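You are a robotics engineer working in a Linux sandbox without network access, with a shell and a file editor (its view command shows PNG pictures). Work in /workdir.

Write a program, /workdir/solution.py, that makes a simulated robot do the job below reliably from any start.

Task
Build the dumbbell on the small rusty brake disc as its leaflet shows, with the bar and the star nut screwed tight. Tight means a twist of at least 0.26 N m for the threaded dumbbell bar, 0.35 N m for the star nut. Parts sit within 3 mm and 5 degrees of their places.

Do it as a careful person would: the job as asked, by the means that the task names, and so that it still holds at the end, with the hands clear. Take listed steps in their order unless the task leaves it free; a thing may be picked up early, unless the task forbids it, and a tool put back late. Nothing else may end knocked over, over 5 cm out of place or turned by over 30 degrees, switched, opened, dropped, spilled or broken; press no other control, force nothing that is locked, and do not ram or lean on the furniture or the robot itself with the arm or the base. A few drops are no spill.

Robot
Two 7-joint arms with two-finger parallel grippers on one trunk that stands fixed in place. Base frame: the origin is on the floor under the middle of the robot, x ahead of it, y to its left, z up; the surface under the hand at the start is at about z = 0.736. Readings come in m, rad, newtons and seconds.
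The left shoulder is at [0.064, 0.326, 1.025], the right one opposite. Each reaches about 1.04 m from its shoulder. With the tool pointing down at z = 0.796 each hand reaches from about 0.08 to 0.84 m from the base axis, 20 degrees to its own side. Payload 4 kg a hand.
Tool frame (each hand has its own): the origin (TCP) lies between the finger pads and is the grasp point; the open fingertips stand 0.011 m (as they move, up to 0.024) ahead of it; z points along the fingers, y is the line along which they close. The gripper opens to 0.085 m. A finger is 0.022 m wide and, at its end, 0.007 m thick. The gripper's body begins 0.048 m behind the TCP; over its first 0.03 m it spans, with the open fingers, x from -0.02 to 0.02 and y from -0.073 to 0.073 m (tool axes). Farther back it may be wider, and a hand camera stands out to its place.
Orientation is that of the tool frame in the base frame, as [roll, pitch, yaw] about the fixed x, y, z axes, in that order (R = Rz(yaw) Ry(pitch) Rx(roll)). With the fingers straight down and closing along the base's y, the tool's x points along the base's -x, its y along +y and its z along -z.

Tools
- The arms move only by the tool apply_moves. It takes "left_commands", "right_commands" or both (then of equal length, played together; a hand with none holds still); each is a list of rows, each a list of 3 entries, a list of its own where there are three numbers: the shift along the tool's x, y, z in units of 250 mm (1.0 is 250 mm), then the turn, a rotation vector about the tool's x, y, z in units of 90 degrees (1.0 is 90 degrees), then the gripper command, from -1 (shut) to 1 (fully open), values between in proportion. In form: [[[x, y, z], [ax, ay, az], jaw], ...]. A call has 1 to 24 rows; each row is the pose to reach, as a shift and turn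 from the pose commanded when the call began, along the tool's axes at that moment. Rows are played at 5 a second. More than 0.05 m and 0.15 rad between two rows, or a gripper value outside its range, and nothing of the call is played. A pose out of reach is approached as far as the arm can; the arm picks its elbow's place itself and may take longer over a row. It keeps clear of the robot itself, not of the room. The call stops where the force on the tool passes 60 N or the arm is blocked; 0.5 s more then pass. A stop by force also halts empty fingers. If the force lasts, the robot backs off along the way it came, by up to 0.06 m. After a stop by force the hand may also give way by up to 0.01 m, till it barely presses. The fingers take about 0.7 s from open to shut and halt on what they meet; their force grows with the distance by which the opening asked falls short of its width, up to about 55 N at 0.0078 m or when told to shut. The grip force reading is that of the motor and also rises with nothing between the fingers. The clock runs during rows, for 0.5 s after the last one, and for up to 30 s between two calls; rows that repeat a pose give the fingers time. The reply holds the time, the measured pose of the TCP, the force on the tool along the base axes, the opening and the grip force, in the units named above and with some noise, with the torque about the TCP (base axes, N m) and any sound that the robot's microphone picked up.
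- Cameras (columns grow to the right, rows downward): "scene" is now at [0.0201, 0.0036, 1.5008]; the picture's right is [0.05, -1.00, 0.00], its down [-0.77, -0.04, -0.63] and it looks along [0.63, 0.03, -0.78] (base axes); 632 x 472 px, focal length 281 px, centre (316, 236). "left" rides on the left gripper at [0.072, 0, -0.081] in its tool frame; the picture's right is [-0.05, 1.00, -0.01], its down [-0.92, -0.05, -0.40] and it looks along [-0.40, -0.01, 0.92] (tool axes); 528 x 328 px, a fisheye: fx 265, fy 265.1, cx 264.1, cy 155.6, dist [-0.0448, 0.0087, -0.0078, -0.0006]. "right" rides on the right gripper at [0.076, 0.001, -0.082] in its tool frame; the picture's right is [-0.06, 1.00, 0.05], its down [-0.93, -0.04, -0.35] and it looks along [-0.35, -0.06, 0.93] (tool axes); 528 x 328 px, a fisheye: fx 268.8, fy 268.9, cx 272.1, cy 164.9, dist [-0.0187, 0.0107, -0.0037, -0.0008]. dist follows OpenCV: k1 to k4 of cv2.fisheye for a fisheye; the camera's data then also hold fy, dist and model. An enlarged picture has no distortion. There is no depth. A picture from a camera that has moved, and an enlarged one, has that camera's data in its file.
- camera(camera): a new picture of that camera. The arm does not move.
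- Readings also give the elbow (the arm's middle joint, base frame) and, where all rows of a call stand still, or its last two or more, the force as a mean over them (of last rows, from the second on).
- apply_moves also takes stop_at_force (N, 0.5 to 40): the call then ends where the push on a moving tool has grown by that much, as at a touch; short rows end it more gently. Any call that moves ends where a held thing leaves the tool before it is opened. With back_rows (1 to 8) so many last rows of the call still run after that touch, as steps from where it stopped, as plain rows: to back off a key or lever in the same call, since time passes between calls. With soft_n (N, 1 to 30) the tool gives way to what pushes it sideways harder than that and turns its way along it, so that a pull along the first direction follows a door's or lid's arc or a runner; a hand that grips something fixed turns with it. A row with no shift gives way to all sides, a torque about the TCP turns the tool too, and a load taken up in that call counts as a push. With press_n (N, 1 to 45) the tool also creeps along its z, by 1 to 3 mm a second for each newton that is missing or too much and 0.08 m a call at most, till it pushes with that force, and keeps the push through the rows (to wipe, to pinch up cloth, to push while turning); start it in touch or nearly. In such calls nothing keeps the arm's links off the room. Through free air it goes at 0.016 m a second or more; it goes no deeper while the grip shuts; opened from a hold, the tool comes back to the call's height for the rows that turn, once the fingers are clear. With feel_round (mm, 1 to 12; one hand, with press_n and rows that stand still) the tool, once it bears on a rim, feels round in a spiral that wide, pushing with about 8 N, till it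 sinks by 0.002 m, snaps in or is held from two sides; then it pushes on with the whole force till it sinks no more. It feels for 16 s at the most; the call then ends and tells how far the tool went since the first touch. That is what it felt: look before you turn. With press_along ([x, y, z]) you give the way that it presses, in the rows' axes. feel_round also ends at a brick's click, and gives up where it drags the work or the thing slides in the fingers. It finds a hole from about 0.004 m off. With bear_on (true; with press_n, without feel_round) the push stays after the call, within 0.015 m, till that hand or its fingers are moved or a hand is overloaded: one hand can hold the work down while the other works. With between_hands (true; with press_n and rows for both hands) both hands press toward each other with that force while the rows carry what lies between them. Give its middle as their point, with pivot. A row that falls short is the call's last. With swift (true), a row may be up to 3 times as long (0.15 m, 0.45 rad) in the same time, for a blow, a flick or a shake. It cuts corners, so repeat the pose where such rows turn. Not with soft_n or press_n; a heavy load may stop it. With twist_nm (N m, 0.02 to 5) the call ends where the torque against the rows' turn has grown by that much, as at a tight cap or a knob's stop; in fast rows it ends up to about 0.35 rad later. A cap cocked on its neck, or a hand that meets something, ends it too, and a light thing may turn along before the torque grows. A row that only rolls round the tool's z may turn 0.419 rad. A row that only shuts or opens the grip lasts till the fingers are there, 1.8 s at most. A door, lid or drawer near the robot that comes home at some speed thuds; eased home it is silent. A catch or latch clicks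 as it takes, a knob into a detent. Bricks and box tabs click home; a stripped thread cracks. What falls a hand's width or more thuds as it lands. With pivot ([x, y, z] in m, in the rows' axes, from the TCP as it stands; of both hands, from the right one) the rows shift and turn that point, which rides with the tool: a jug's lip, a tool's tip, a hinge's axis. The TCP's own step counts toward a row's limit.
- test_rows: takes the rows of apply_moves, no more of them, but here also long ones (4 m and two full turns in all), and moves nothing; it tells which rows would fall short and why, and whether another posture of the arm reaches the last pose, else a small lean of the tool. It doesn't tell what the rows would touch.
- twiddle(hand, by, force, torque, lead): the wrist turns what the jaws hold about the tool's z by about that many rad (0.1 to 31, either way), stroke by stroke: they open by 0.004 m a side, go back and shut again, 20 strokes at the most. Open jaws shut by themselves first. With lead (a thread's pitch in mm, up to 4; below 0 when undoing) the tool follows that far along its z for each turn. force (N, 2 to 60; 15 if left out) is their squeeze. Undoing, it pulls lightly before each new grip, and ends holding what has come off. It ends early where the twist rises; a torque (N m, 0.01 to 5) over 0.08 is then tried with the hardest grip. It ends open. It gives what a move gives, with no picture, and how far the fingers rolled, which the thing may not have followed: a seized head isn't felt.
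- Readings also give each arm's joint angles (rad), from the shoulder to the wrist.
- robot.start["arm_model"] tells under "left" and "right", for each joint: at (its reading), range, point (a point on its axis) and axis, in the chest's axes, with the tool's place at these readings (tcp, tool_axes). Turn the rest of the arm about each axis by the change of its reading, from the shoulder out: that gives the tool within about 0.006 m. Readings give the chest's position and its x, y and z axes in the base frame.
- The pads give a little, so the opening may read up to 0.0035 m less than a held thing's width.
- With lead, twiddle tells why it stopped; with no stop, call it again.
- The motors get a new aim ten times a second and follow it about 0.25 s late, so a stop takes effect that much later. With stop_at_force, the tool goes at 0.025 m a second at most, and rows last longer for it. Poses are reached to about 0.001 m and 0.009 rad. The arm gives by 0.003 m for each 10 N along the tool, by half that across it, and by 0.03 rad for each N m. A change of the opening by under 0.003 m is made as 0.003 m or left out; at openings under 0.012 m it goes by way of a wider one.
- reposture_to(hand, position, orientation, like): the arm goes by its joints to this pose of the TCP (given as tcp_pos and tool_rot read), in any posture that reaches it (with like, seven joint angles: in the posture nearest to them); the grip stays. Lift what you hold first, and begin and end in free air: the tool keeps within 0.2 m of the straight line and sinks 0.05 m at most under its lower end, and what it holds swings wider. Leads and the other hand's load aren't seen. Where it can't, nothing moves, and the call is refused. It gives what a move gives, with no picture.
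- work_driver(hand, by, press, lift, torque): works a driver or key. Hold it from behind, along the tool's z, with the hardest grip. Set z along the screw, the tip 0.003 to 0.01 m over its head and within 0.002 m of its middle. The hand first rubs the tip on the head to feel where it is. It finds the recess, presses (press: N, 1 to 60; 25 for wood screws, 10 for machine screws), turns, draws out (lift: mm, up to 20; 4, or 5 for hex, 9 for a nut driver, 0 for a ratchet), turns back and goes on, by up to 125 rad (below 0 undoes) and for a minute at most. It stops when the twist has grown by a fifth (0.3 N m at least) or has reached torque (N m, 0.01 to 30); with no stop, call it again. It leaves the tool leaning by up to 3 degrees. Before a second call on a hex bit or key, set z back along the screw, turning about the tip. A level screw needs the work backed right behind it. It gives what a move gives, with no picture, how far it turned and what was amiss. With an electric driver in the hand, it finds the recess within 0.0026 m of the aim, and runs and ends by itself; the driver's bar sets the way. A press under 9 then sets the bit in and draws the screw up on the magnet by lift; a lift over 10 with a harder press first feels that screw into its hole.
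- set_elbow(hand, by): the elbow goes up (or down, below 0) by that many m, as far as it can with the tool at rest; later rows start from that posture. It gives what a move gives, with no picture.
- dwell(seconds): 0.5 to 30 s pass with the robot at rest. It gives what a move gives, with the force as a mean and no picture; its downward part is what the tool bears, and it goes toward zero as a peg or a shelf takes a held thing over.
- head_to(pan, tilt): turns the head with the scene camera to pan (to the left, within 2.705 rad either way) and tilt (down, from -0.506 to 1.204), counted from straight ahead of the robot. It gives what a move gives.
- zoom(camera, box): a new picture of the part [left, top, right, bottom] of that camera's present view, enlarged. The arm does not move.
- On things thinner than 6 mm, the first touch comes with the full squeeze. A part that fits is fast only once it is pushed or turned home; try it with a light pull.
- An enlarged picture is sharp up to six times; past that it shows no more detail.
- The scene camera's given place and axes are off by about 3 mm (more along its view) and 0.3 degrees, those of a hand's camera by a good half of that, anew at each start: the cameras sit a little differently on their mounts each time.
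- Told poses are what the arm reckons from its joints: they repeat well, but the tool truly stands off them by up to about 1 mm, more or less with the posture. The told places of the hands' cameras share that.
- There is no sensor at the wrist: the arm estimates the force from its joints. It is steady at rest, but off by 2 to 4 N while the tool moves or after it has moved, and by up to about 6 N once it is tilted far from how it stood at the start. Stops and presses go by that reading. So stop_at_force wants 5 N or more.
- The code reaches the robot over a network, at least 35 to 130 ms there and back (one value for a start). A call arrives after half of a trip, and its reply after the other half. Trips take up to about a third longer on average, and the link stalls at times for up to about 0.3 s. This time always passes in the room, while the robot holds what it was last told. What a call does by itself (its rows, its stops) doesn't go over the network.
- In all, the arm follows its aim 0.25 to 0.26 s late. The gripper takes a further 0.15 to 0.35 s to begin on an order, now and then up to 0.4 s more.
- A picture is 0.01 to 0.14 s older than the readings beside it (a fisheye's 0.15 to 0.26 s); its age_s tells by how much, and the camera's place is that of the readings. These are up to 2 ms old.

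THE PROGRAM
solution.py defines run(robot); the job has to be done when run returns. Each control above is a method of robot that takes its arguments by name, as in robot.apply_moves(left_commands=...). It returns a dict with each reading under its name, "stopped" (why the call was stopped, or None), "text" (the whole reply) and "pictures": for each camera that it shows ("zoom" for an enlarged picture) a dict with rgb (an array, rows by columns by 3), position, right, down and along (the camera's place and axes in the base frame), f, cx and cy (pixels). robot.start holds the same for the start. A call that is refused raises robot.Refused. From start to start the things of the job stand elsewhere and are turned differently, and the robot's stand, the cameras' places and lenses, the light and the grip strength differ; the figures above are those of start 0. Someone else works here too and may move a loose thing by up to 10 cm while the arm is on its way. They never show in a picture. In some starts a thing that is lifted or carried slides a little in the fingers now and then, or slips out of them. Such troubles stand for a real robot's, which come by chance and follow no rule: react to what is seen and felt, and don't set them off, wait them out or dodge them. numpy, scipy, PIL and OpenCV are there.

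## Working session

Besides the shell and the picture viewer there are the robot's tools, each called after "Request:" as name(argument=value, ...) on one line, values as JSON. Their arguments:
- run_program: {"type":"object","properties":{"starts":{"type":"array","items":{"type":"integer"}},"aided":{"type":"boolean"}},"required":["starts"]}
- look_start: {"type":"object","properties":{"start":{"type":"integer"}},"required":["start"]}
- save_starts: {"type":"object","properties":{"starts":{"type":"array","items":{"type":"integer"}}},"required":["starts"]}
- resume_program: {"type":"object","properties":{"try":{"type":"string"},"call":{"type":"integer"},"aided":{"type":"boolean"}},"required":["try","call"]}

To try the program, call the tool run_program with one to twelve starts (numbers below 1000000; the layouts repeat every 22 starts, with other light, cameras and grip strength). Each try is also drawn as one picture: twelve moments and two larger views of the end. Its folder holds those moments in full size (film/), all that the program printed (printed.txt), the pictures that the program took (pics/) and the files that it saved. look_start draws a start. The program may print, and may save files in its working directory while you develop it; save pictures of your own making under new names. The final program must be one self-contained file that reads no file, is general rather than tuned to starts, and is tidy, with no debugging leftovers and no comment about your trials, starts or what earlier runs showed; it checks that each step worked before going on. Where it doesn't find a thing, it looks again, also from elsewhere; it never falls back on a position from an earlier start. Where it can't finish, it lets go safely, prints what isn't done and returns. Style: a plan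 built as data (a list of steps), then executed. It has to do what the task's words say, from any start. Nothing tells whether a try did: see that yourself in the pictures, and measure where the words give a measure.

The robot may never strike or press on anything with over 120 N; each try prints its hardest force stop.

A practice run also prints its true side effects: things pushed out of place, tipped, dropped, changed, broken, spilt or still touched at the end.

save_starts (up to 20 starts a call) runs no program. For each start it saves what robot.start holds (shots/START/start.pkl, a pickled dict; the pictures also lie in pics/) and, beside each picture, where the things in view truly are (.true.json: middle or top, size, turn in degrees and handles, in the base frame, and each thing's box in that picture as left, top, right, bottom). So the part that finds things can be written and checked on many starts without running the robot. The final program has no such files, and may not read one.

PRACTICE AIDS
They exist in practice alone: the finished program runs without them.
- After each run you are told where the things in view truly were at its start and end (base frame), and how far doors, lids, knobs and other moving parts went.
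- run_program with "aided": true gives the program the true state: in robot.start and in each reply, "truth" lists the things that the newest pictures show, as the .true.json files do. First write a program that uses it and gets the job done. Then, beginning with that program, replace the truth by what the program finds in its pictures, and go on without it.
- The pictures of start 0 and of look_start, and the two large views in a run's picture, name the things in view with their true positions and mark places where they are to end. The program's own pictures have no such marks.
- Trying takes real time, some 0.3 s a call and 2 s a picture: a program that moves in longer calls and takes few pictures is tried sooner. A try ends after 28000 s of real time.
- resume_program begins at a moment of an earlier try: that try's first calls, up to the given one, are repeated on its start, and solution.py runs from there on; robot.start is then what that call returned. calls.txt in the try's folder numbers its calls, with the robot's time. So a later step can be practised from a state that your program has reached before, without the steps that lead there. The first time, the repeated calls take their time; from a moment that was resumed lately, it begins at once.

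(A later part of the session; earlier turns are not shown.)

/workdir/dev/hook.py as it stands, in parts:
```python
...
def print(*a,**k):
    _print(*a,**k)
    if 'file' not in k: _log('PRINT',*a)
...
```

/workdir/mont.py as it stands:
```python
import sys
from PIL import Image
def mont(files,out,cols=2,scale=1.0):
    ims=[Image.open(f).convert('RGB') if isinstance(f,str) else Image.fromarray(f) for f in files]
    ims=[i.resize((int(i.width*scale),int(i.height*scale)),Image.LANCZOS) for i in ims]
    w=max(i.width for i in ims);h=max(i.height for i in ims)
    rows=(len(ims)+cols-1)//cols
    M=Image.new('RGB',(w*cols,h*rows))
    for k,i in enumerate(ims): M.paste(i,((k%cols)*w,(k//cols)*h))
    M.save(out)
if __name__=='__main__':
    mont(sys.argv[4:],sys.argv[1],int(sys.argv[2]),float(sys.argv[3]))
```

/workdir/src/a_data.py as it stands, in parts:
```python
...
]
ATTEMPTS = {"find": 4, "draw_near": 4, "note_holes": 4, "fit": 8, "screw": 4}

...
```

```bash
cd /workdir && grep -n "ATTEMPTS" src/a_data.py && sed -i 's/"screw": 4/"screw": 6/' src/a_data.py && sed -n 1,75p src/a_data.py && cat src/*.py > solution.py && awk 'length>120' solution.py && python -c "import solution" && (python -m pyflakes solution.py 2>/dev/null || true) && cp -r src bak/src026
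```

```text
29:ATTEMPTS = {"find": 4, "draw_near": 4, "note_holes": 4, "fit": 8, "screw": 4}
"""Builds the brake disc dumbbell: screws the bar into the rusty disc, stacks the
parts on it in the leaflet's order and tightens the star nut."""
from contextlib import contextmanager, suppress
from dataclasses import dataclass, field, replace
from itertools import islice, product

import cv2
import numpy as np
from scipy.ndimage import distance_transform_edt, map_coordinates, maximum_filter, minimum
from scipy.optimize import minimize
from scipy.spatial.transform import Rotation

PLAN = [
    {"do": "find", "part": "rusty disc"},
    {"do": "draw_near", "part": "rusty disc"},
    {"do": "fit", "part": "bar", "rests_at": 11.5},
    {"do": "screw", "part": "bar", "rests_at": 6, "torque": 0.26},
    {"do": "note_holes", "part": "rusty disc"},
    {"do": "fit", "part": "sprocket", "rests_at": 23},
    {"do": "fit", "part": "guard", "rests_at": 47},
    {"do": "fit", "part": "grip", "rests_at": 59},
    {"do": "fit", "part": "guard", "rests_at": 164},
    {"do": "fit", "part": "sprocket", "rests_at": 176},
    {"do": "fit", "part": "grey disc", "rests_at": 191},
    {"do": "fit", "part": "washer", "rests_at": 241},
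    {"do": "fit", "part": "star nut", "rests_at": 261},
    {"do": "screw", "part": "star nut", "rests_at": 250, "torque": 0.35},
]
ATTEMPTS = {"find": 4, "draw_near": 4, "note_holes": 4, "fit": 8, "screw": 6}

UP = np.array([0.0, 0.0, 1.0])
SIDE = {"left": 1, "right": -1}
BENCH_GUESS = 0.74
STEEL_ON_WOOD = (-0.5, -0.15, -0.22)


@dataclass(frozen=True)
class Shape:
    """A round part. Lengths, like the plan's heights, are in kit units (about 1 mm,
    measured at each start) and heights count from the part's foot."""
    tubes: tuple           # solid pieces: inner radius, outer radius, bottom, top
    circles: tuple         # sharp edges: radius, height; the first is the reference
    face: tuple = ()       # rings (radius, height) that show the part's colour
    colour: tuple = ()     # log brightness, red/green and green/blue against the rusty disc
    spread: tuple = ()     # how much each of these may differ
    held_by: tuple = ()    # radius at which it is gripped, height of the fingertips
    tilts: tuple = ()      # leans of the tool that suit it, the best first

    @property
    def radius(self):
        return max(t[1] for t in self.tubes)

    @property
    def height(self):
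        return max(t[3] for t in self.tubes)

    @property
    def rims(self):
        return np.vstack([ring(tube[1], z, 24) for tube in self.tubes for z in tube[2:]])


# At this lean the bar passes in front of the gripper's body and camera.
SLANT = 0.98
ANY_TILT = (0, 0.3, -0.3, 0.6, -0.55, -0.7, -0.85, SLANT, 1.08, 1.2, -1.2, 1.55, -1.55)

SHAPES = {
    "rusty disc": Shape(
        tubes=((58, 85, 24, 29.5), (0, 63, 0, 5), (58, 63, 0, 24), (8.4, 17.7, 0, 19)),
        circles=((84.9, 29.5), (58.2, 29), (17.7, 19), (8.4, 17.5)),
        face=((66, 30), (78, 30)), colour=(0, 0, 0), spread=(0.35, 0.13, 0.17)),
    "grey disc": Shape(
        tubes=((0, 85, 0, 5), (0, 61, 0, 30), (10.5, 18, 30, 50)),
        circles=((17.6, 50), (12.4, 50), (10.5, 48), (61, 30), (85, 5)),
        face=((28, 30), (54, 30), (72, 5), (80, 5)), colour=(-0.05, -0.02, -0.03),
        spread=(0.35, 0.1, 0.12), held_by=(18, 34), tilts=(0, 0.4)),
```

Request:
run_program(starts=[132,133,134,135,136,137,138,139,140,141], aided=false)

```text
start 132: the program ran to its end; ended at 1106 s after 600 calls; force stops 0; side effects: none; picture: runs/026_start132/film.png
truly, at the start (base frame, m): rusty dumbbell disc middle [0.542, 0.055, 0.752], turned -78.0 degrees; timing sprocket middle [0.454, -0.088, 0.748], turned -90.0 degrees; hand guard middle [0.608, -0.125, 0.742], turned -83.0 degrees; dumbbell grip middle [0.743, 0.052, 0.791], turned -135.0 degrees; hand guard middle [0.455, -0.279, 0.742], turned -58.0 degrees; timing sprocket middle [0.425, -0.199, 0.748], turned -64.0 degrees; grey dumbbell disc middle [0.48, 0.278, 0.762], turned -119.0 degrees; thick brass washer middle [0.705, -0.238, 0.741], turned -68.0 degrees; threaded dumbbell bar middle [0.706, 0.247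, 0.891], turned 31.0 degrees; star nut middle [0.735, 0.349, 0.746], turned -105.0 degrees; bar block middle [0.706, 0.247, 0.752], turned -85.0 degrees; white spacer middle [0.455, 0.492, 0.74], turned -69.0 degrees
truly, at the end (base frame, m): rusty dumbbell disc middle [0.542, 0.056, 0.752], turned -80.0 degrees; timing sprocket middle [0.543, 0.056, 0.933], turned -88.0 degrees; hand guard middle [0.542, 0.056, 0.914], turned -71.0 degrees; dumbbell grip middle [0.543, 0.056, 0.853], turned -141.0 degrees; hand guard middle [0.542, 0.056, 0.792], turned -30.0 degrees; timing sprocket middle [0.543, 0.056, 0.773], turned -77.0 degrees; grey dumbbell disc middle [0.542, 0.055, 0.962], turned -175.0 degrees; thick brass washer middle [0.542, 0.056, 0.993], turned -105.0 degrees; threaded dumbbell bar middle [0.542, 0.056, 0.879], turned 138.0 degrees; star nut middle [0.542, 0.056, 1.009], turned 50.0 degrees; white spacer middle [0.455, 0.492, 0.74], turned -69.0 degrees; black heat shield middle [0.637, -0.548, 0.756], turned -85.0 degrees; white spacer middle [0.442, 0.57, 0.74], turned -110.0 degrees
fit guard: the right hand did not get there (stopped in row 8 (right hand): the held thing left the tool; the commanded pose is now the measured one)
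fit grey disc: the grey disc is not where it was expected
fit grey disc: the rusty disc has been moved
fit washer: the right hand did not get there (stopped in row 4 (right hand): the held thing left the tool; the commanded pose is now the measured one)
The dumbbell is built, with the bar and the star nut tight.

start 133: the program ran to its end; ended at 935 s after 474 calls; force stops 0; side effects: none; picture: runs/026_start133/film.png
truly, at the start (base frame, m): rusty dumbbell disc middle [0.568, 0.025, 0.756], turned -92.0 degrees; timing sprocket middle [0.4, -0.057, 0.753], turned -143.0 degrees; hand guard middle [0.713, -0.19, 0.748], turned -93.0 degrees; dumbbell grip middle [0.609, -0.109, 0.791], turned -116.0 degrees; hand guard middle [0.621, -0.262, 0.748], turned -75.0 degrees; timing sprocket middle [0.488, -0.235, 0.753], turned -104.0 degrees; grey dumbbell disc middle [0.534, 0.241, 0.766], turned -96.0 degrees; thick brass washer middle [0.511, -0.332, 0.747], turned -57.0 degrees; threaded dumbbell bar middle [0.722, 0.135, 0.879], turned -159.0 degrees; star nut middle [0.753, 0.275, 0.752], turned -91.0 degrees; bar block middle [0.722, 0.135, 0.756], turned -122.0 degrees; white spacer middle [0.504, 0.449, 0.747], turned -81.0 degrees
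truly, at the end (base frame, m): rusty dumbbell disc middle [0.577, 0.017, 0.756], turned -101.0 degrees; timing sprocket middle [0.578, 0.017, 0.775], turned -176.0 degrees; hand guard middle [0.577, 0.017, 0.9], turned -74.0 degrees; dumbbell grip middle [0.577, 0.017, 0.846], turned -106.0 degrees; hand guard middle [0.578, 0.017, 0.791], turned -67.0 degrees; timing sprocket middle [0.577, 0.017, 0.916], turned -105.0 degrees; grey dumbbell disc middle [0.577, 0.017, 0.942], turned -99.0 degrees; thick brass washer middle [0.577, 0.017, 0.969], turned -37.0 degrees; threaded dumbbell bar middle [0.577, 0.017, 0.869], turned -40.0 degrees; star nut middle [0.577, 0.017, 0.983], turned -51.0 degrees; white spacer middle [0.504, 0.449, 0.747], turned -81.0 degrees; black pulley wheel middle [0.589, 0.48, 0.752], turned -107.0 degrees; white spacer middle [0.543, 0.545, 0.747], turned -61.0 degrees
fit guard: the bar tip is not where it was expected
fit guard: the bar tip is not where it was expected
The dumbbell is built, with the bar and the star nut tight.

start 134: the program ran to its end; ended at 934 s after 489 calls; force stops 0; side effects: none; picture: runs/026_start134/film.png
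truly, at the start (base frame, m): rusty dumbbell disc middle [0.51, 0.062, 0.756], turned -90.0 degrees; timing sprocket middle [0.478, -0.074, 0.753], turned -89.0 degrees; hand guard middle [0.69, -0.075, 0.747], turned -93.0 degrees; dumbbell grip middle [0.587, -0.115, 0.795], turned -98.0 degrees; hand guard middle [0.686, -0.226, 0.747], turned -84.0 degrees; timing sprocket middle [0.363, -0.063, 0.753], turned -100.0 degrees; grey dumbbell disc middle [0.454, 0.302, 0.767], turned -118.0 degrees; thick brass washer middle [0.59, -0.192, 0.745], turned -96.0 degrees; threaded dumbbell bar middle [0.666, 0.23, 0.894], turned 51.0 degrees; star nut middle [0.609, 0.377, 0.751], turned -98.0 degrees; bar block middle [0.666, 0.23, 0.756], turned -126.0 degrees; long steel sleeve middle [0.577, 0.489, 0.76], turned -41.0 degrees; white spacer middle [0.444, 0.495, 0.745], turned -119.0 degrees; dumbbell leaflet middle [0.859, 0.15, 0.87], turned -88.0 degrees
truly, at the end (base frame, m): rusty dumbbell disc middle [0.511, 0.063, 0.756], turned -91.0 degrees; timing sprocket middle [0.51, 0.063, 0.777], turned -99.0 degrees; hand guard middle [0.511, 0.063, 0.796], turned -91.0 degrees; dumbbell grip middle [0.51, 0.063, 0.856], turned -82.0 degrees; hand guard middle [0.511, 0.064, 0.917], turned -29.0 degrees; timing sprocket middle [0.511, 0.064, 0.936], turned -38.0 degrees; grey dumbbell disc middle [0.511, 0.064, 0.965], turned -92.0 degrees; thick brass washer middle [0.511, 0.063, 0.995], turned -91.0 degrees; threaded dumbbell bar middle [0.511, 0.063, 0.882], turned 28.0 degrees; star nut middle [0.511, 0.063, 1.01], turned 62.0 degrees; white spacer middle [0.444, 0.495, 0.745], turned -119.0 degrees; black heat shield middle [0.647, -0.538, 0.762],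 turned -123.0 degrees; long steel sleeve middle [0.577, 0.489, 0.76], turned -41.0 degrees; red insulator middle [0.62, -0.58, 0.761], turned -123.0 degrees
fit sprocket: the right hand did not get there (stopped in row 8 (right hand): the held thing left the tool; the commanded pose is now the measured one)
The dumbbell is built, with the bar and the star nut tight.

start 135: the program ran to its end; ended at 856 s after 438 calls; force stops 0; side effects: none; picture: runs/026_start135/film.png
truly, at the start (base frame, m): rusty dumbbell disc middle [0.564, 0.028, 0.755], turned -95.0 degrees; timing sprocket middle [0.514, -0.124, 0.752], turned -71.0 degrees; hand guard middle [0.712, -0.137, 0.746], turned -92.0 degrees; dumbbell grip middle [0.72, -0.022, 0.796], turned -46.0 degrees; hand guard middle [0.702, -0.284, 0.746], turned -101.0 degrees; timing sprocket middle [0.431, -0.108, 0.752], turned -65.0 degrees; grey dumbbell disc middle [0.503, 0.265, 0.766], turned -92.0 degrees; thick brass washer middle [0.485, -0.224, 0.744], turned -117.0 degrees; threaded dumbbell bar middle [0.718, 0.127, 0.898], turned 50.0 degrees; star nut middle [0.711, 0.315, 0.75], turned -89.0 degrees
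truly, at the end (base frame, m): rusty dumbbell disc middle [0.565, 0.027, 0.755], turned -95.0 degrees; timing sprocket middle [0.566, 0.028, 0.942], turned -59.0 degrees; hand guard middle [0.566, 0.028, 0.796], turned -69.0 degrees; dumbbell grip middle [0.566, 0.028, 0.859], turned -34.0 degrees; hand guard middle [0.565, 0.027, 0.923], turned -132.0 degrees; timing sprocket middle [0.566, 0.027, 0.777], turned -74.0 degrees; grey dumbbell disc middle [0.565, 0.028, 0.972], turned -94.0 degrees; thick brass washer middle [0.565, 0.028, 1.004], turned -106.0 degrees; threaded dumbbell bar middle [0.565, 0.027, 0.887], turned -9.0 degrees; star nut middle [0.565, 0.027, 1.019], turned 89.0 degrees; white spacer middle [0.524, 0.478, 0.744], turned -108.0 degrees; white spacer middle [0.498, 0.519, 0.744], turned -77.0 degrees; black heat shield middle [0.572, -0.59, 0.76], turned -90.0 degrees; white gas diffuser middle [0.621, -0.59, 0.762], turned -90.0 degrees
The dumbbell is built, with the bar and the star nut tight.

start 136: the program ran to its end; ended at 818 s after 432 calls; force stops 0; side effects: none; picture: runs/026_start136/film.png
truly, at the start (base frame, m): rusty dumbbell disc middle [0.566, 0.038, 0.756], turned -62.0 degrees; timing sprocket middle [0.545, -0.123, 0.753], turned -73.0 degrees; hand guard middle [0.738, -0.121, 0.748], turned -98.0 degrees; dumbbell grip middle [0.684, -0.092, 0.791], turned -81.0 degrees; hand guard middle [0.754, -0.234, 0.748], turned -78.0 degrees; timing sprocket middle [0.532, -0.212, 0.753], turned -92.0 degrees; grey dumbbell disc middle [0.533, 0.218, 0.765], turned -87.0 degrees; thick brass washer middle [0.444, -0.197, 0.746], turned -95.0 degrees; threaded dumbbell bar middle [0.767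, 0.059, 0.88], turned -72.0 degrees; star nut middle [0.582, 0.378, 0.751], turned -87.0 degrees
truly, at the end (base frame, m): rusty dumbbell disc middle [0.568, 0.04, 0.756], turned -63.0 degrees; timing sprocket middle [0.568, 0.041, 0.918], turned -69.0 degrees; hand guard middle [0.569, 0.04, 0.901], turned -75.0 degrees; dumbbell grip middle [0.569, 0.04, 0.847], turned -68.0 degrees; hand guard middle [0.569, 0.04, 0.792], turned 5.0 degrees; timing sprocket middle [0.569, 0.041, 0.775], turned -119.0 degrees; grey dumbbell disc middle [0.569, 0.04, 0.944], turned -60.0 degrees; thick brass washer middle [0.569, 0.041, 0.972], turned -86.0 degrees; threaded dumbbell bar middle [0.568, 0.04, 0.87], turned 5.0 degrees; star nut middle [0.568, 0.04, 0.986], turned -171.0 degrees; white spacer middle [0.426, 0.527, 0.746], turned -138.0 degrees; black pulley wheel middle [0.499, 0.533, 0.751], turned -47.0 degrees
The dumbbell is built, with the bar and the star nut tight.

start 137: the program ran to its end; ended at 814 s after 428 calls; force stops 0; side effects: none; picture: runs/026_start137/film.png
truly, at the start (base frame, m): rusty dumbbell disc middle [0.546, 0.033, 0.756], turned -88.0 degrees; timing sprocket middle [0.496, -0.115, 0.753], turned -83.0 degrees; hand guard middle [0.672, -0.162, 0.747], turned -118.0 degrees; dumbbell grip middle [0.681, -0.048, 0.793], turned -81.0 degrees; hand guard middle [0.583, -0.316, 0.747], turned -71.0 degrees; timing sprocket middle [0.411, -0.174, 0.753], turned -40.0 degrees; grey dumbbell disc middle [0.452, 0.236, 0.766], turned -120.0 degrees; thick brass washer middle [0.475, -0.28, 0.745], turned -61.0 degrees; threaded dumbbell bar middle [0.72, 0.081, 0.888], turned 14.0 degrees; star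 nut middle [0.67, 0.245, 0.751], turned -75.0 degrees
truly, at the end (base frame, m): rusty dumbbell disc middle [0.547, 0.034, 0.756], turned -89.0 degrees; timing sprocket middle [0.547, 0.035, 0.928], turned -69.0 degrees; hand guard middle [0.548, 0.034, 0.794], turned -93.0 degrees; dumbbell grip middle [0.547, 0.034, 0.852], turned -67.0 degrees; hand guard middle [0.547, 0.034, 0.91], turned -58.0 degrees; timing sprocket middle [0.548, 0.034, 0.776], turned -47.0 degrees; grey dumbbell disc middle [0.547, 0.034, 0.956], turned -88.0 degrees; thick brass washer middle [0.547, 0.034, 0.986], turned -48.0 degrees; threaded dumbbell bar middle [0.547, 0.034, 0.877], turned -162.0 degrees; star nut middle [0.547, 0.034, 1.0], turned 169.0 degrees; white spacer middle [0.461, 0.531, 0.745], turned -146.0 degrees; white gas diffuser middle [0.575, -0.582, 0.764], turned -89.0 degrees; black heat shield middle [0.525, -0.582, 0.761], turned -89.0 degrees; gas nozzle middle [0.624, -0.63, 0.794], turned -89.0 degrees; white spacer middle [0.532, 0.525, 0.745], turned -43.0 degrees; brass thumb nut middle [0.482, 0.574, 0.748], turned -37.0 degrees
The dumbbell is built, with the bar and the star nut tight.

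start 138: the program ran to its end; ended at 900 s after 492 calls; force stops 0; side effects: none; picture: runs/026_start138/film.png
truly, at the start (base frame, m): rusty dumbbell disc middle [0.513, 0.021, 0.759], turned -78.0 degrees; timing sprocket middle [0.486, -0.143, 0.756], turned -91.0 degrees; hand guard middle [0.704, -0.177, 0.75], turned -127.0 degrees; dumbbell grip middle [0.602, -0.114, 0.797], turned -130.0 degrees; hand guard middle [0.573, -0.27, 0.75], turned -110.0 degrees; timing sprocket middle [0.439, -0.233, 0.756], turned -83.0 degrees; grey dumbbell disc middle [0.503, 0.252, 0.769], turned -77.0 degrees; thick brass washer middle [0.393, -0.178, 0.748], turned -88.0 degrees; threaded dumbbell bar middle [0.73, 0.053, 0.892], turned 61.0 degrees; star nut middle [0.719, 0.209, 0.754], turned -79.0 degrees
truly, at the end (base frame, m): rusty dumbbell disc middle [0.515, 0.026, 0.759], turned -84.0 degrees; timing sprocket middle [0.515, 0.025, 0.933], turned -131.0 degrees; hand guard middle [0.515, 0.025, 0.915], turned -99.0 degrees; dumbbell grip middle [0.515, 0.025, 0.856], turned -113.0 degrees; hand guard middle [0.516, 0.026, 0.797], turned -54.0 degrees; timing sprocket middle [0.516, 0.026, 0.779], turned -94.0 degrees; grey dumbbell disc middle [0.516, 0.026, 0.961], turned -87.0 degrees; thick brass washer middle [0.516, 0.025, 0.991], turned -90.0 degrees; threaded dumbbell bar middle [0.515, 0.026, 0.881], turned 87.0 degrees; star nut middle [0.515, 0.026, 1.006], turned -138.0 degrees; white spacer middle [0.488, 0.472, 0.748], turned -66.0 degrees; black heat shield middle [0.56, -0.585, 0.764], turned -101.0 degrees; white gas diffuser middle [0.606, -0.595, 0.766], turned -100.0 degrees; white spacer middle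 [0.519, 0.548, 0.748], turned -141.0 degrees
fit washer: it found no way there; nothing moved
The dumbbell is built, with the bar and the star nut tight.

start 139: the program ran to its end; ended at 853 s after 445 calls; force stops 0; side effects: none; picture: runs/026_start139/film.png
truly, at the start (base frame, m): rusty dumbbell disc middle [0.593, -0.045, 0.762], turned -79.0 degrees; timing sprocket middle [0.438, -0.025, 0.759], turned -87.0 degrees; hand guard middle [0.583, -0.222, 0.753], turned -100.0 degrees; dumbbell grip middle [0.486, -0.138, 0.797], turned -110.0 degrees; hand guard middle [0.688, -0.296, 0.753], turned -73.0 degrees; timing sprocket middle [0.469, -0.23, 0.759], turned -125.0 degrees; grey dumbbell disc middle [0.524, 0.162, 0.771], turned -116.0 degrees; thick brass washer middle [0.486, -0.343, 0.752], turned -96.0 degrees; threaded dumbbell bar middle [0.679, 0.179, 0.888], turned -69.0 degrees; star nut middle [0.773, 0.271, 0.757], turned -66.0 degrees; bar block middle [0.679, 0.179, 0.762], turned -103.0 degrees
truly, at the end (base frame, m): rusty dumbbell disc middle [0.594, -0.05, 0.762], turned -87.0 degrees; timing sprocket middle [0.595, -0.05, 0.926], turned -96.0 degrees; hand guard middle [0.595, -0.049, 0.798], turned -66.0 degrees; dumbbell grip middle [0.595, -0.05, 0.853], turned -111.0 degrees; hand guard middle [0.595, -0.05, 0.909], turned -22.0 degrees; timing sprocket middle [0.595, -0.05, 0.781], turned -101.0 degrees; grey dumbbell disc middle [0.595, -0.05, 0.953], turned -175.0 degrees; thick brass washer middle [0.595, -0.05, 0.981], turned -86.0 degrees; threaded dumbbell bar middle [0.594, -0.05, 0.877], turned -54.0 degrees; star nut middle [0.594, -0.05, 0.994], turned 150.0 degrees; white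 spacer middle [0.507, 0.441, 0.751], turned -106.0 degrees; black pulley wheel middle [0.625, 0.442, 0.757], turned -147.0 degrees; white spacer middle [0.55, 0.542, 0.751], turned -123.0 degrees; long steel sleeve middle [0.754, 0.393, 0.767], turned -66.0 degrees; brass thumb nut middle [0.548, 0.597, 0.754], turned -102.0 degrees
The dumbbell is built, with the bar and the star nut tight.

start 140: the program ran to its end; ended at 843 s after 454 calls; force stops 0; side effects: none; picture: runs/026_start140/film.png
truly, at the start (base frame, m): rusty dumbbell disc middle [0.505, 0.002, 0.754], turned -103.0 degrees; timing sprocket middle [0.499, -0.172, 0.751], turned -98.0 degrees; hand guard middle [0.673, -0.213, 0.745], turned -83.0 degrees; dumbbell grip middle [0.671, -0.094, 0.789], turned -79.0 degrees; hand guard middle [0.576, -0.272, 0.745], turned -102.0 degrees; timing sprocket middle [0.432, -0.223, 0.751], turned -114.0 degrees; grey dumbbell disc middle [0.528, 0.183, 0.763], turned -90.0 degrees; thick brass washer middle [0.543, -0.333, 0.744], turned -73.0 degrees; threaded dumbbell bar middle [0.705, 0.115, 0.88], turned 37.0 degrees; star nut middle [0.758, 0.286, 0.749], turned -140.0 degrees; long steel sleeve middle [0.606, 0.402, 0.758], turned -138.0 degrees; bar block middle [0.705, 0.115, 0.754], turned -110.0 degrees; white spacer middle [0.494, 0.439, 0.744], turned -140.0 degrees; white spacer middle [0.531, 0.53, 0.744], turned -85.0 degrees; black pulley wheel middle [0.632, 0.514, 0.748], turned -53.0 degrees
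truly, at the end (base frame, m): rusty dumbbell disc middle [0.509, 0.006, 0.754], turned -104.0 degrees; timing sprocket middle [0.509, 0.006, 0.918], turned -74.0 degrees; hand guard middle [0.508, 0.006, 0.79], turned -9.0 degrees; dumbbell grip middle [0.509, 0.006, 0.845], turned -66.0 degrees; hand guard middle [0.509, 0.006, 0.901], turned -76.0 degrees; timing sprocket middle [0.509, 0.006, 0.773], turned -100.0 degrees; grey dumbbell disc middle [0.509, 0.006, 0.945], turned -101.0 degrees; thick brass washer middle [0.508, 0.006, 0.973], turned -29.0 degrees; threaded dumbbell bar middle [0.509, 0.006, 0.869], turned -176.0 degrees; star nut middle [0.509, 0.006, 0.987], turned 126.0 degrees; white spacer middle [0.494, 0.439, 0.744], turned -140.0 degrees; long steel sleeve middle [0.606, 0.402, 0.758], turned -138.0 degrees; white spacer middle [0.531, 0.53, 0.744], turned -85.0 degrees
The dumbbell is built, with the bar and the star nut tight.

start 141: the program ran to its end; ended at 840 s after 434 calls; force stops 0; side effects: none; picture: runs/026_start141/film.png
truly, at the start (base frame, m): rusty dumbbell disc middle [0.587, -0.012, 0.745], turned -76.0 degrees; timing sprocket middle [0.469, -0.151, 0.743], turned -104.0 degrees; hand guard middle [0.78, -0.219, 0.737], turned -59.0 degrees; dumbbell grip middle [0.71, -0.178, 0.782], turned -80.0 degrees; hand guard middle [0.646, -0.268, 0.737], turned -58.0 degrees; timing sprocket middle [0.557, -0.173, 0.743], turned -96.0 degrees; grey dumbbell disc middle [0.468, 0.179, 0.755], turned -71.0 degrees; thick brass washer middle [0.698, -0.385, 0.735], turned -53.0 degrees; threaded dumbbell bar middle [0.76, -0.019, 0.873], turned 151.0 degrees; star nut middle [0.659, 0.249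, 0.741], turned -70.0 degrees; white spacer middle [0.464, 0.356, 0.736], turned -93.0 degrees
truly, at the end (base frame, m): rusty dumbbell disc middle [0.587, -0.013, 0.745], turned -77.0 degrees; timing sprocket middle [0.587, -0.013, 0.765], turned -114.0 degrees; hand guard middle [0.587, -0.012, 0.895], turned -31.0 degrees; dumbbell grip middle [0.587, -0.012, 0.839], turned -62.0 degrees; hand guard middle [0.587, -0.013, 0.782], turned -30.0 degrees; timing sprocket middle [0.587, -0.013, 0.912], turned -77.0 degrees; grey dumbbell disc middle [0.587, -0.013, 0.939], turned -75.0 degrees; thick brass washer middle [0.587, -0.012, 0.968], turned -83.0 degrees; threaded dumbbell bar middle [0.587, -0.013, 0.863], turned -73.0 degrees; star nut middle [0.587, -0.013, 0.982], turned -159.0 degrees; long steel sleeve middle [0.61, 0.397, 0.751], turned -45.0 degrees; black pulley wheel middle [0.535, 0.415, 0.74], turned -50.0 degrees; white spacer middle [0.464, 0.356, 0.736], turned -93.0 degrees; white spacer middle [0.432, 0.441, 0.736], turned -41.0 degrees; yellow cheek plate middle [0.603, 0.563, 0.748], turned -70.0 degrees
The dumbbell is built, with the bar and the star nut tight.
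```

View /workdir/runs/026_start133/film.png

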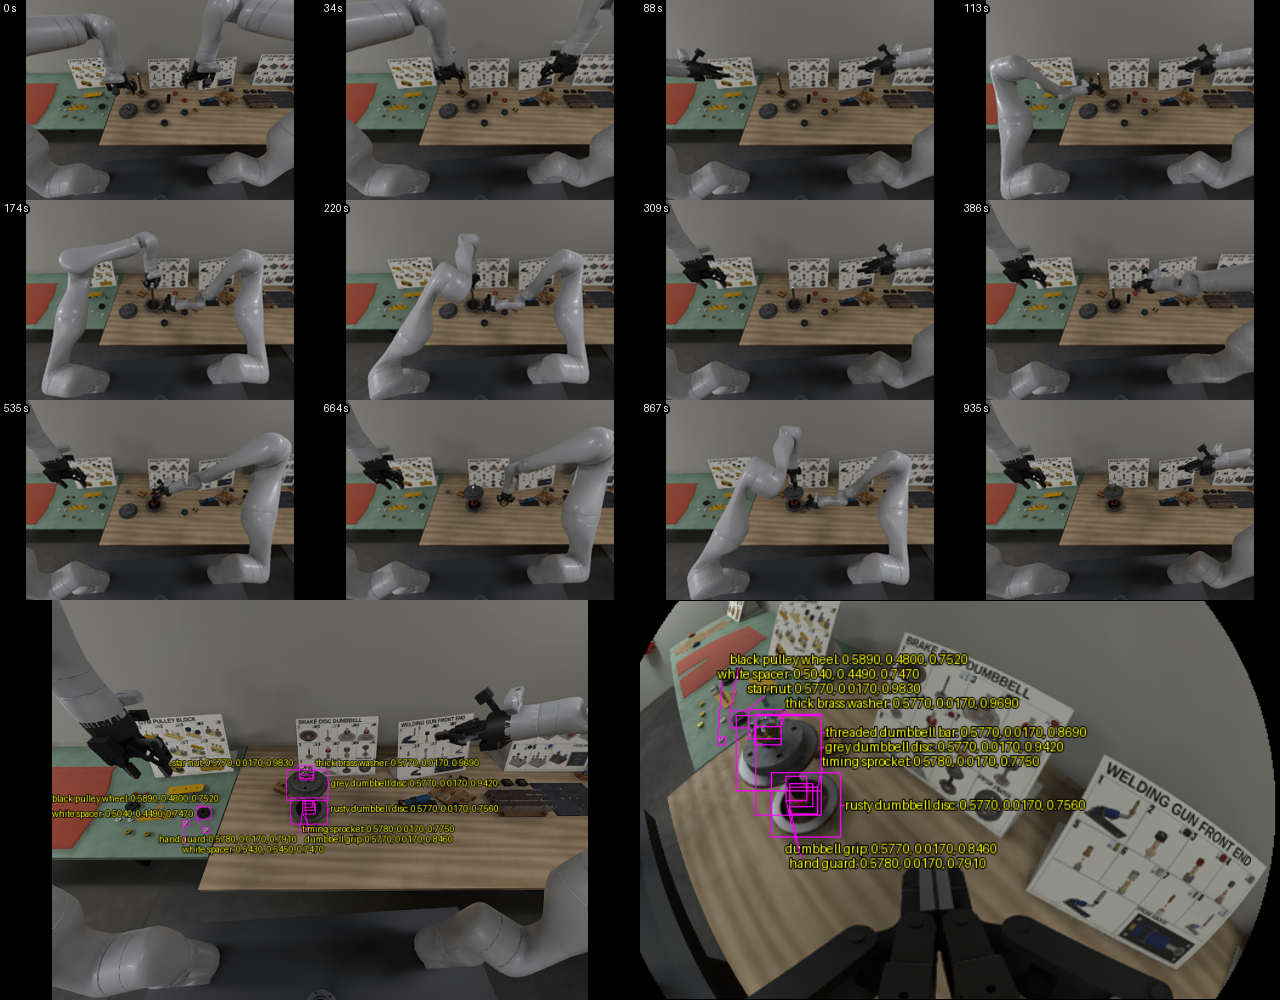

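```bash
cd /workdir; ls runs/026_start133; ls runs/026_start133/pics | wc -l; ls runs/026_start133/pics | head -100 | tr '\n' ' '; grep -v apply_moves runs/026_start133/calls.txt | awk '{printf "%s:%s ", $1, substr($4,1,3)}'; echo; grep -n "reposture" runs/026_start138/calls.txt
```

```text
calls.txt
film
film.png
pics
printed.txt
solution.py
226
000_left.json 000_left.png 000_right.json 000_right.png 000_scene.json 000_scene.png 006_left.json 006_left.png 011_right.json 011_right.png 012_zoom.json 012_zoom.png 013_zoom.json 013_zoom.png 017_zoom.json 017_zoom.png 021_zoom.json 021_zoom.png 022_zoom.json 022_zoom.png 023_zoom.json 023_zoom.png 024_zoom.json 024_zoom.png 039_zoom.json 039_zoom.png 040_zoom.json 040_zoom.png 041_zoom.json 041_zoom.png 042_zoom.json 042_zoom.png 043_zoom.json 043_zoom.png 046_zoom.json 046_zoom.png 051_zoom.json 051_zoom.png 056_zoom.json 056_zoom.png 066_zoom.json 066_zoom.png 067_zoom.json 067_zoom.png 073_zoom.json 073_zoom.png 078_zoom.json 078_zoom.png 079_zoom.json 079_zoom.png 090_zoom.json 090_zoom.png 151_zoom.json 151_zoom.png 160_zoom.json 160_zoom.png 161_zoom.json 161_zoom.png 167_zoom.json 167_zoom.png 170_zoom.json 170_zoom.png 173_zoom.json 173_zoom.png 174_zoom.json 174_zoom.png 177_zoom.json 177_zoom.png 180_zoom.json 180_zoom.png 184_zoom.json 184_zoom.png 192_zoom.json 192_zoom.png 193_zoom.json 193_zoom.png 200_zoom.json 200_zoom.png 205_zoom.json 205_zoom.png 206_zoom.json 206_zoom.png 208_zoom.json 208_zoom.png 212_zoom.json 212_zoom.png 216_zoom.json 216_zoom.png 225_zoom.json 225_zoom.png 226_zoom.json 226_zoom.png 232_zoom.json 232_zoom.png 238_zoom.json 238_zoom.png 239_zoom.json 239_zoom.png 241_zoom.json 241_zoom.png 3:rep 4:cam 7:rep 8:cam 9:zoo 10:zoo 13:zoo 16:zoo 17:zoo 18:zoo 19:zoo 20:rep 30:zoo 31:zoo 32:zoo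 33:zoo 34:zoo 35:rep 36:zoo 40:zoo 44:zoo 52:zoo 53:zoo 58:zoo 62:zoo 63:zoo 64:rep 72:zoo 124:zoo 132:zoo 133:zoo 134:rep 138:zoo 141:zoo 144:zoo 145:zoo 147:zoo 150:zoo 154:zoo 161:zoo 162:zoo 168:zoo 173:zoo 174:zoo 176:zoo 179:zoo 183:zoo 191:zoo 192:zoo 198:zoo 203:zoo 204:zoo 206:zoo 209:zoo 212:zoo 220:zoo 221:zoo 226:zoo 231:zoo 232:zoo 234:zoo 237:zoo 238:zoo 242:zoo 243:zoo 244:zoo 245:zoo 246:zoo 249:zoo 250:zoo 254:zoo 255:zoo 256:zoo 257:zoo 258:zoo 261:zoo 265:zoo 272:zoo 273:zoo 278:zoo 282:zoo 283:zoo 285:zoo 288:zoo 292:zoo 299:zoo 300:zoo 304:zoo 308:zoo 309:zoo 311:zoo 314:zoo 318:zoo 325:zoo 326:zoo 331:zoo 335:zoo 336:zoo 337:rep 339:zoo 342:zoo 346:zoo 354:zoo 355:zoo 359:zoo 363:zoo 364:zoo 366:zoo 369:zoo 373:zoo 381:zoo 382:zoo 387:zoo 391:zoo 392:zoo 393:rep 402:zoo 467:zoo 
3:3 13.8 s reposture_to
7:7 26.6 s reposture_to
20:20 50.4 s reposture_to
35:35 82.6 s reposture_to
108:108 189.4 s reposture_to
168:168 310.6 s reposture_to
300:300 532.3 s reposture_to
327:327 573.3 s reposture_to
358:358 630.1 s reposture_to
414:414 721.2 s reposture_to
```

```bash
cd /workdir && cat > tmp/zp.py <<'EOF'
import sys,glob,re
run=sys.argv[1]; calls=[int(l.split()[0]) for l in open(f'runs/{run}/calls.txt') if 'zoom' in l]
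pics=sorted(glob.glob(f'runs/{run}/pics/*_zoom.png'))
d=dict(zip(calls,pics)); print(' '.join(d[int(a)] for a in sys.argv[2:]))
EOF
python tmp/zp.py 026_start133 237 238 242 243 249 250 254 255 261; python mont.py tmp/m.png 5 0.5 $(python tmp/zp.py 026_start133 226 234 237 238 242 243 244 246 249 250 254 255 256 258 261); sed -n 228,262p runs/026_start133/calls.txt | tr '\n' ';'
```

```text
runs/026_start133/pics/274_zoom.png runs/026_start133/pics/275_zoom.png runs/026_start133/pics/280_zoom.png runs/026_start133/pics/281_zoom.png runs/026_start133/pics/287_zoom.png runs/026_start133/pics/288_zoom.png runs/026_start133/pics/292_zoom.png runs/026_start133/pics/293_zoom.png runs/026_start133/pics/299_zoom.png
228 462.8 s apply_moves;229 464.2 s apply_moves;230 465.8 s apply_moves;231 465.9 s zoom;232 466.0 s zoom;233 469.4 s apply_moves;234 469.6 s zoom;235 472.7 s apply_moves;236 475.1 s apply_moves;237 475.3 s zoom;238 475.5 s zoom;239 478.0 s apply_moves;240 479.8 s apply_moves;241 481.4 s apply_moves;242 481.5 s zoom;243 481.6 s zoom;244 482.8 s zoom;245 482.9 s zoom;246 484.3 s zoom;247 487.5 s apply_moves;248 490.0 s apply_moves;249 490.1 s zoom;250 490.4 s zoom;251 492.9 s apply_moves;252 494.7 s apply_moves;253 496.1 s apply_moves;254 496.2 s zoom;255 496.4 s zoom;256 497.6 s zoom;257 497.7 s zoom;258 499.2 s zoom;259 502.3 s apply_moves;260 504.7 s apply_moves;261 504.9 s zoom;262 507.4 s apply_moves;
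```

View /workdir/tmp/m.png

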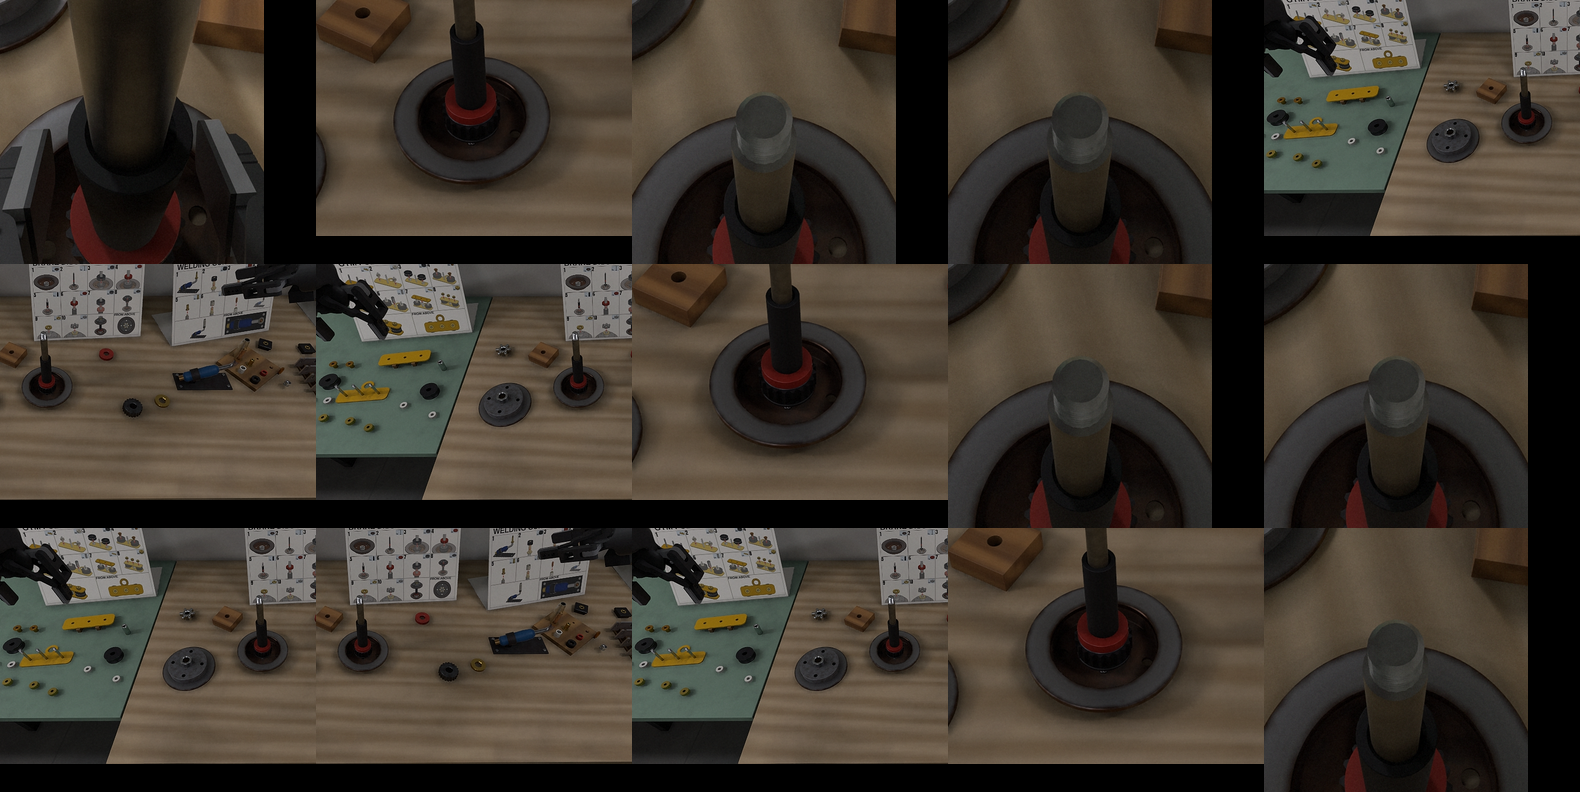

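```bash
cd /workdir && for k in "bar tip" hub sprocket guard grip "grey disc" washer "star nut"; do echo -n "$k: "; grep -h "FIT sight hand $k m" runs/02[2-5]*/log.txt | sed -E 's/.* m ([0-9.]+) .*/\1/' | sort -n | awk '{a[NR]=$1} END{printf "n=%d  ", NR; for(i=1;i<=14;i++) printf "%s ", a[i]; print " median", a[int(NR/2)]}'; done; sed -n 75,112p src/a_data.py; grep -n "^def \|^class \|    def " src/b_vision.py
```

```text
bar tip: n=428  0.33 0.34 0.34 0.34 0.35 0.35 0.36 0.36 0.37 0.37 0.37 0.37 0.37 0.37  median 0.48
hub: n=51  0.67 0.68 0.68 0.68 0.68 0.69 0.69 0.69 0.70 0.70 0.70 0.70 0.71 0.71  median 0.72
sprocket: n=176  0.23 0.25 0.27 0.29 0.31 0.31 0.31 0.32 0.32 0.32 0.33 0.33 0.33 0.34  median 0.47
guard: n=177  0.01 0.01 0.01 0.01 0.02 0.03 0.39 0.43 0.43 0.44 0.45 0.45 0.45 0.46  median 0.57
grip: n=93  0.40 0.43 0.43 0.44 0.44 0.45 0.45 0.46 0.48 0.49 0.49 0.49 0.49 0.49  median 0.56
grey disc: n=139  0.02 0.03 0.03 0.03 0.03 0.05 0.44 0.46 0.46 0.48 0.48 0.48 0.49 0.50  median 0.58
washer: n=141  0.45 0.49 0.50 0.50 0.51 0.52 0.52 0.53 0.53 0.54 0.54 0.54 0.55 0.56  median 0.66
star nut: n=158  0.49 0.50 0.51 0.51 0.51 0.51 0.51 0.51 0.52 0.52 0.52 0.52 0.53 0.53  median 0.59
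        spread=(0.35, 0.1, 0.12), held_by=(18, 34), tilts=(0, 0.4)),
    "bar": Shape(
        tubes=((0, 8, 0, 13), (0, 30, 13, 17), (0, 10, 17, 243), (0, 8, 243, 259), (0, 6, 259, 261)),
        circles=((30, 17), (6, 261), (8, 259)),
        face=((18, 17), (25, 17)), colour=(-0.77, 0.06, 0.03), spread=(0.35, 0.16, 0.2),
        held_by=(10, 85), tilts=(1.2,)),
    "grip": Shape(
        tubes=((10.5, 16.4, 0, 105),), circles=((16, 105), (12, 105), (10.5, 103.5), (16.2, 0.3)),
        face=((7, 12), (7, 55), (7, 100)), colour=(-1.19, 0.02, 0.02), spread=(0.4, 0.2, 0.25),
        held_by=(16.5, 50), tilts=(SLANT,)),
    "sprocket": Shape(
        tubes=((10.5, 31, 0, 23.5),), circles=((27, 24), (12, 24), (10.5, 22.5)),
        face=((16, 24), (24, 24)), colour=(-0.48, -0.02, -0.04), spread=(0.28, 0.11, 0.14),
        held_by=(30.7, 3), tilts=(SLANT,)),
    "guard": Shape(
        tubes=((10.5, 27, 0, 12),), circles=((26.7, 12), (12, 12), (10.5, 10.5)),
        face=((16, 12), (22, 12)), colour=(0.05, 1.04, 0.12), spread=(0.45, 0.3, 0.4),
        held_by=(27, 1.5), tilts=(SLANT,)),
    "washer": Shape(
        tubes=((10.5, 24, 0, 9),), circles=((23.6, 9), (12, 9), (10.5, 7.5)),
        face=((15, 9), (20, 9)), colour=(0.3, 0.16, 0.7), spread=(0.45, 0.13, 0.2),
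        held_by=(24, 1.2), tilts=(0, 0.5, SLANT)),
    "star nut": Shape(
        tubes=((8.4, 16.3, 0, 20), (15, 29, 6, 20)), circles=((16.5, 20), (10, 20), (8.4, 18.5)),
        face=((12, 20), (15, 20)), colour=(0.15, -0.01, 0), spread=(0.8, 0.1, 0.12),
        held_by=(29, 3), tilts=(0, 0.5, SLANT)),
    "rim": Shape(tubes=((58, 85, 24, 29.5),), circles=((84.9, 29.5), (58.2, 29))),
    "hub": Shape(tubes=((8.4, 17.7, 0, 19),), circles=((17.7, 19), (10, 19), (8.4, 17.5))),
    "bar tip": Shape(tubes=((0, 10, 215, 241.5), (0, 8, 241.5, 259), (0, 6, 259, 261)),
                     circles=((6.2, 261), (8, 259), (10, 241.5))),
    "flange": Shape(tubes=((0, 30, 13, 17),), circles=(), held_by=(30, 10)),
    "block": Shape(tubes=((0, 57, 0, 30),), circles=()),
}
BOLT_FACE = {"rusty disc": 5, "grey disc": 30}    # height of the face with the four bolt holes
LEAFLET_HEIGHT = 0.3
BAR_FOOT_IN_BLOCK = 17
HUB_TOP = 19
BAR_TOP = 267
3:class View:
6:    def __init__(self, picture, shift=0.0, hand=None):
13:    def pixels(self, points):
24:    def pixel_size(self, point):
27:    def shows(self, points):
42:    def sample(planes, uv):
45:    def slopes(self, blur):
54:    def clarity(xx, xy, yy, angle):
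61:    def edge_maps(self, slack):
67:    def strokes(self, points, tangents):
72:    def edge(self, points, tangents, blur):
77:    def colours(self):
83:    def hull(self, points):
88:    def covered(self, parts, margin):
97:def stitch(pictures):
112:def climb(merit, start, step):
119:def line(start, end, count):
126:def joined(edges):
130:def camera_error(picture, place, axes):
141:    def merit(error, blur=0.8):
149:def lobe_edges(*heights):
158:def outline(part, view):
188:def fit(view, part, reach, depth=0.0, lean=None):
198:    def moved(x):
203:    def refine(x, blur):
208:        def merit(y):
235:def fit_any_way(views, part, middles, bench_height):
242:    def posed(middle, axis):
246:    def scan(axis, spots, slack):
259:    def polish(start):
262:        def moved(x):
266:        def merit(x):
274:    def best(poses, count):
287:def pattern(part):
295:def oriented(views, part):
301:    def merit(trial):
311:class Bench:
316:    def __init__(self, view, height, unit, rusty_disc=None):
329:    def usual(self, points, default):
334:    def likeness(self, colour, spread):
337:    def layer(self, image, height=0.0):
341:    def mean_over(self, image, rings, lift):
352:    def find(self, kind, count, known, likely=None, barred=()):
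379:    def changes(self, earlier):
385:    def behind(self, part):
391:    def patches(self, mask, kind):
403:    def shows(self, part):
410:    def clutter(self, built, loose, before):
433:def find_rusty_disc(view):
```

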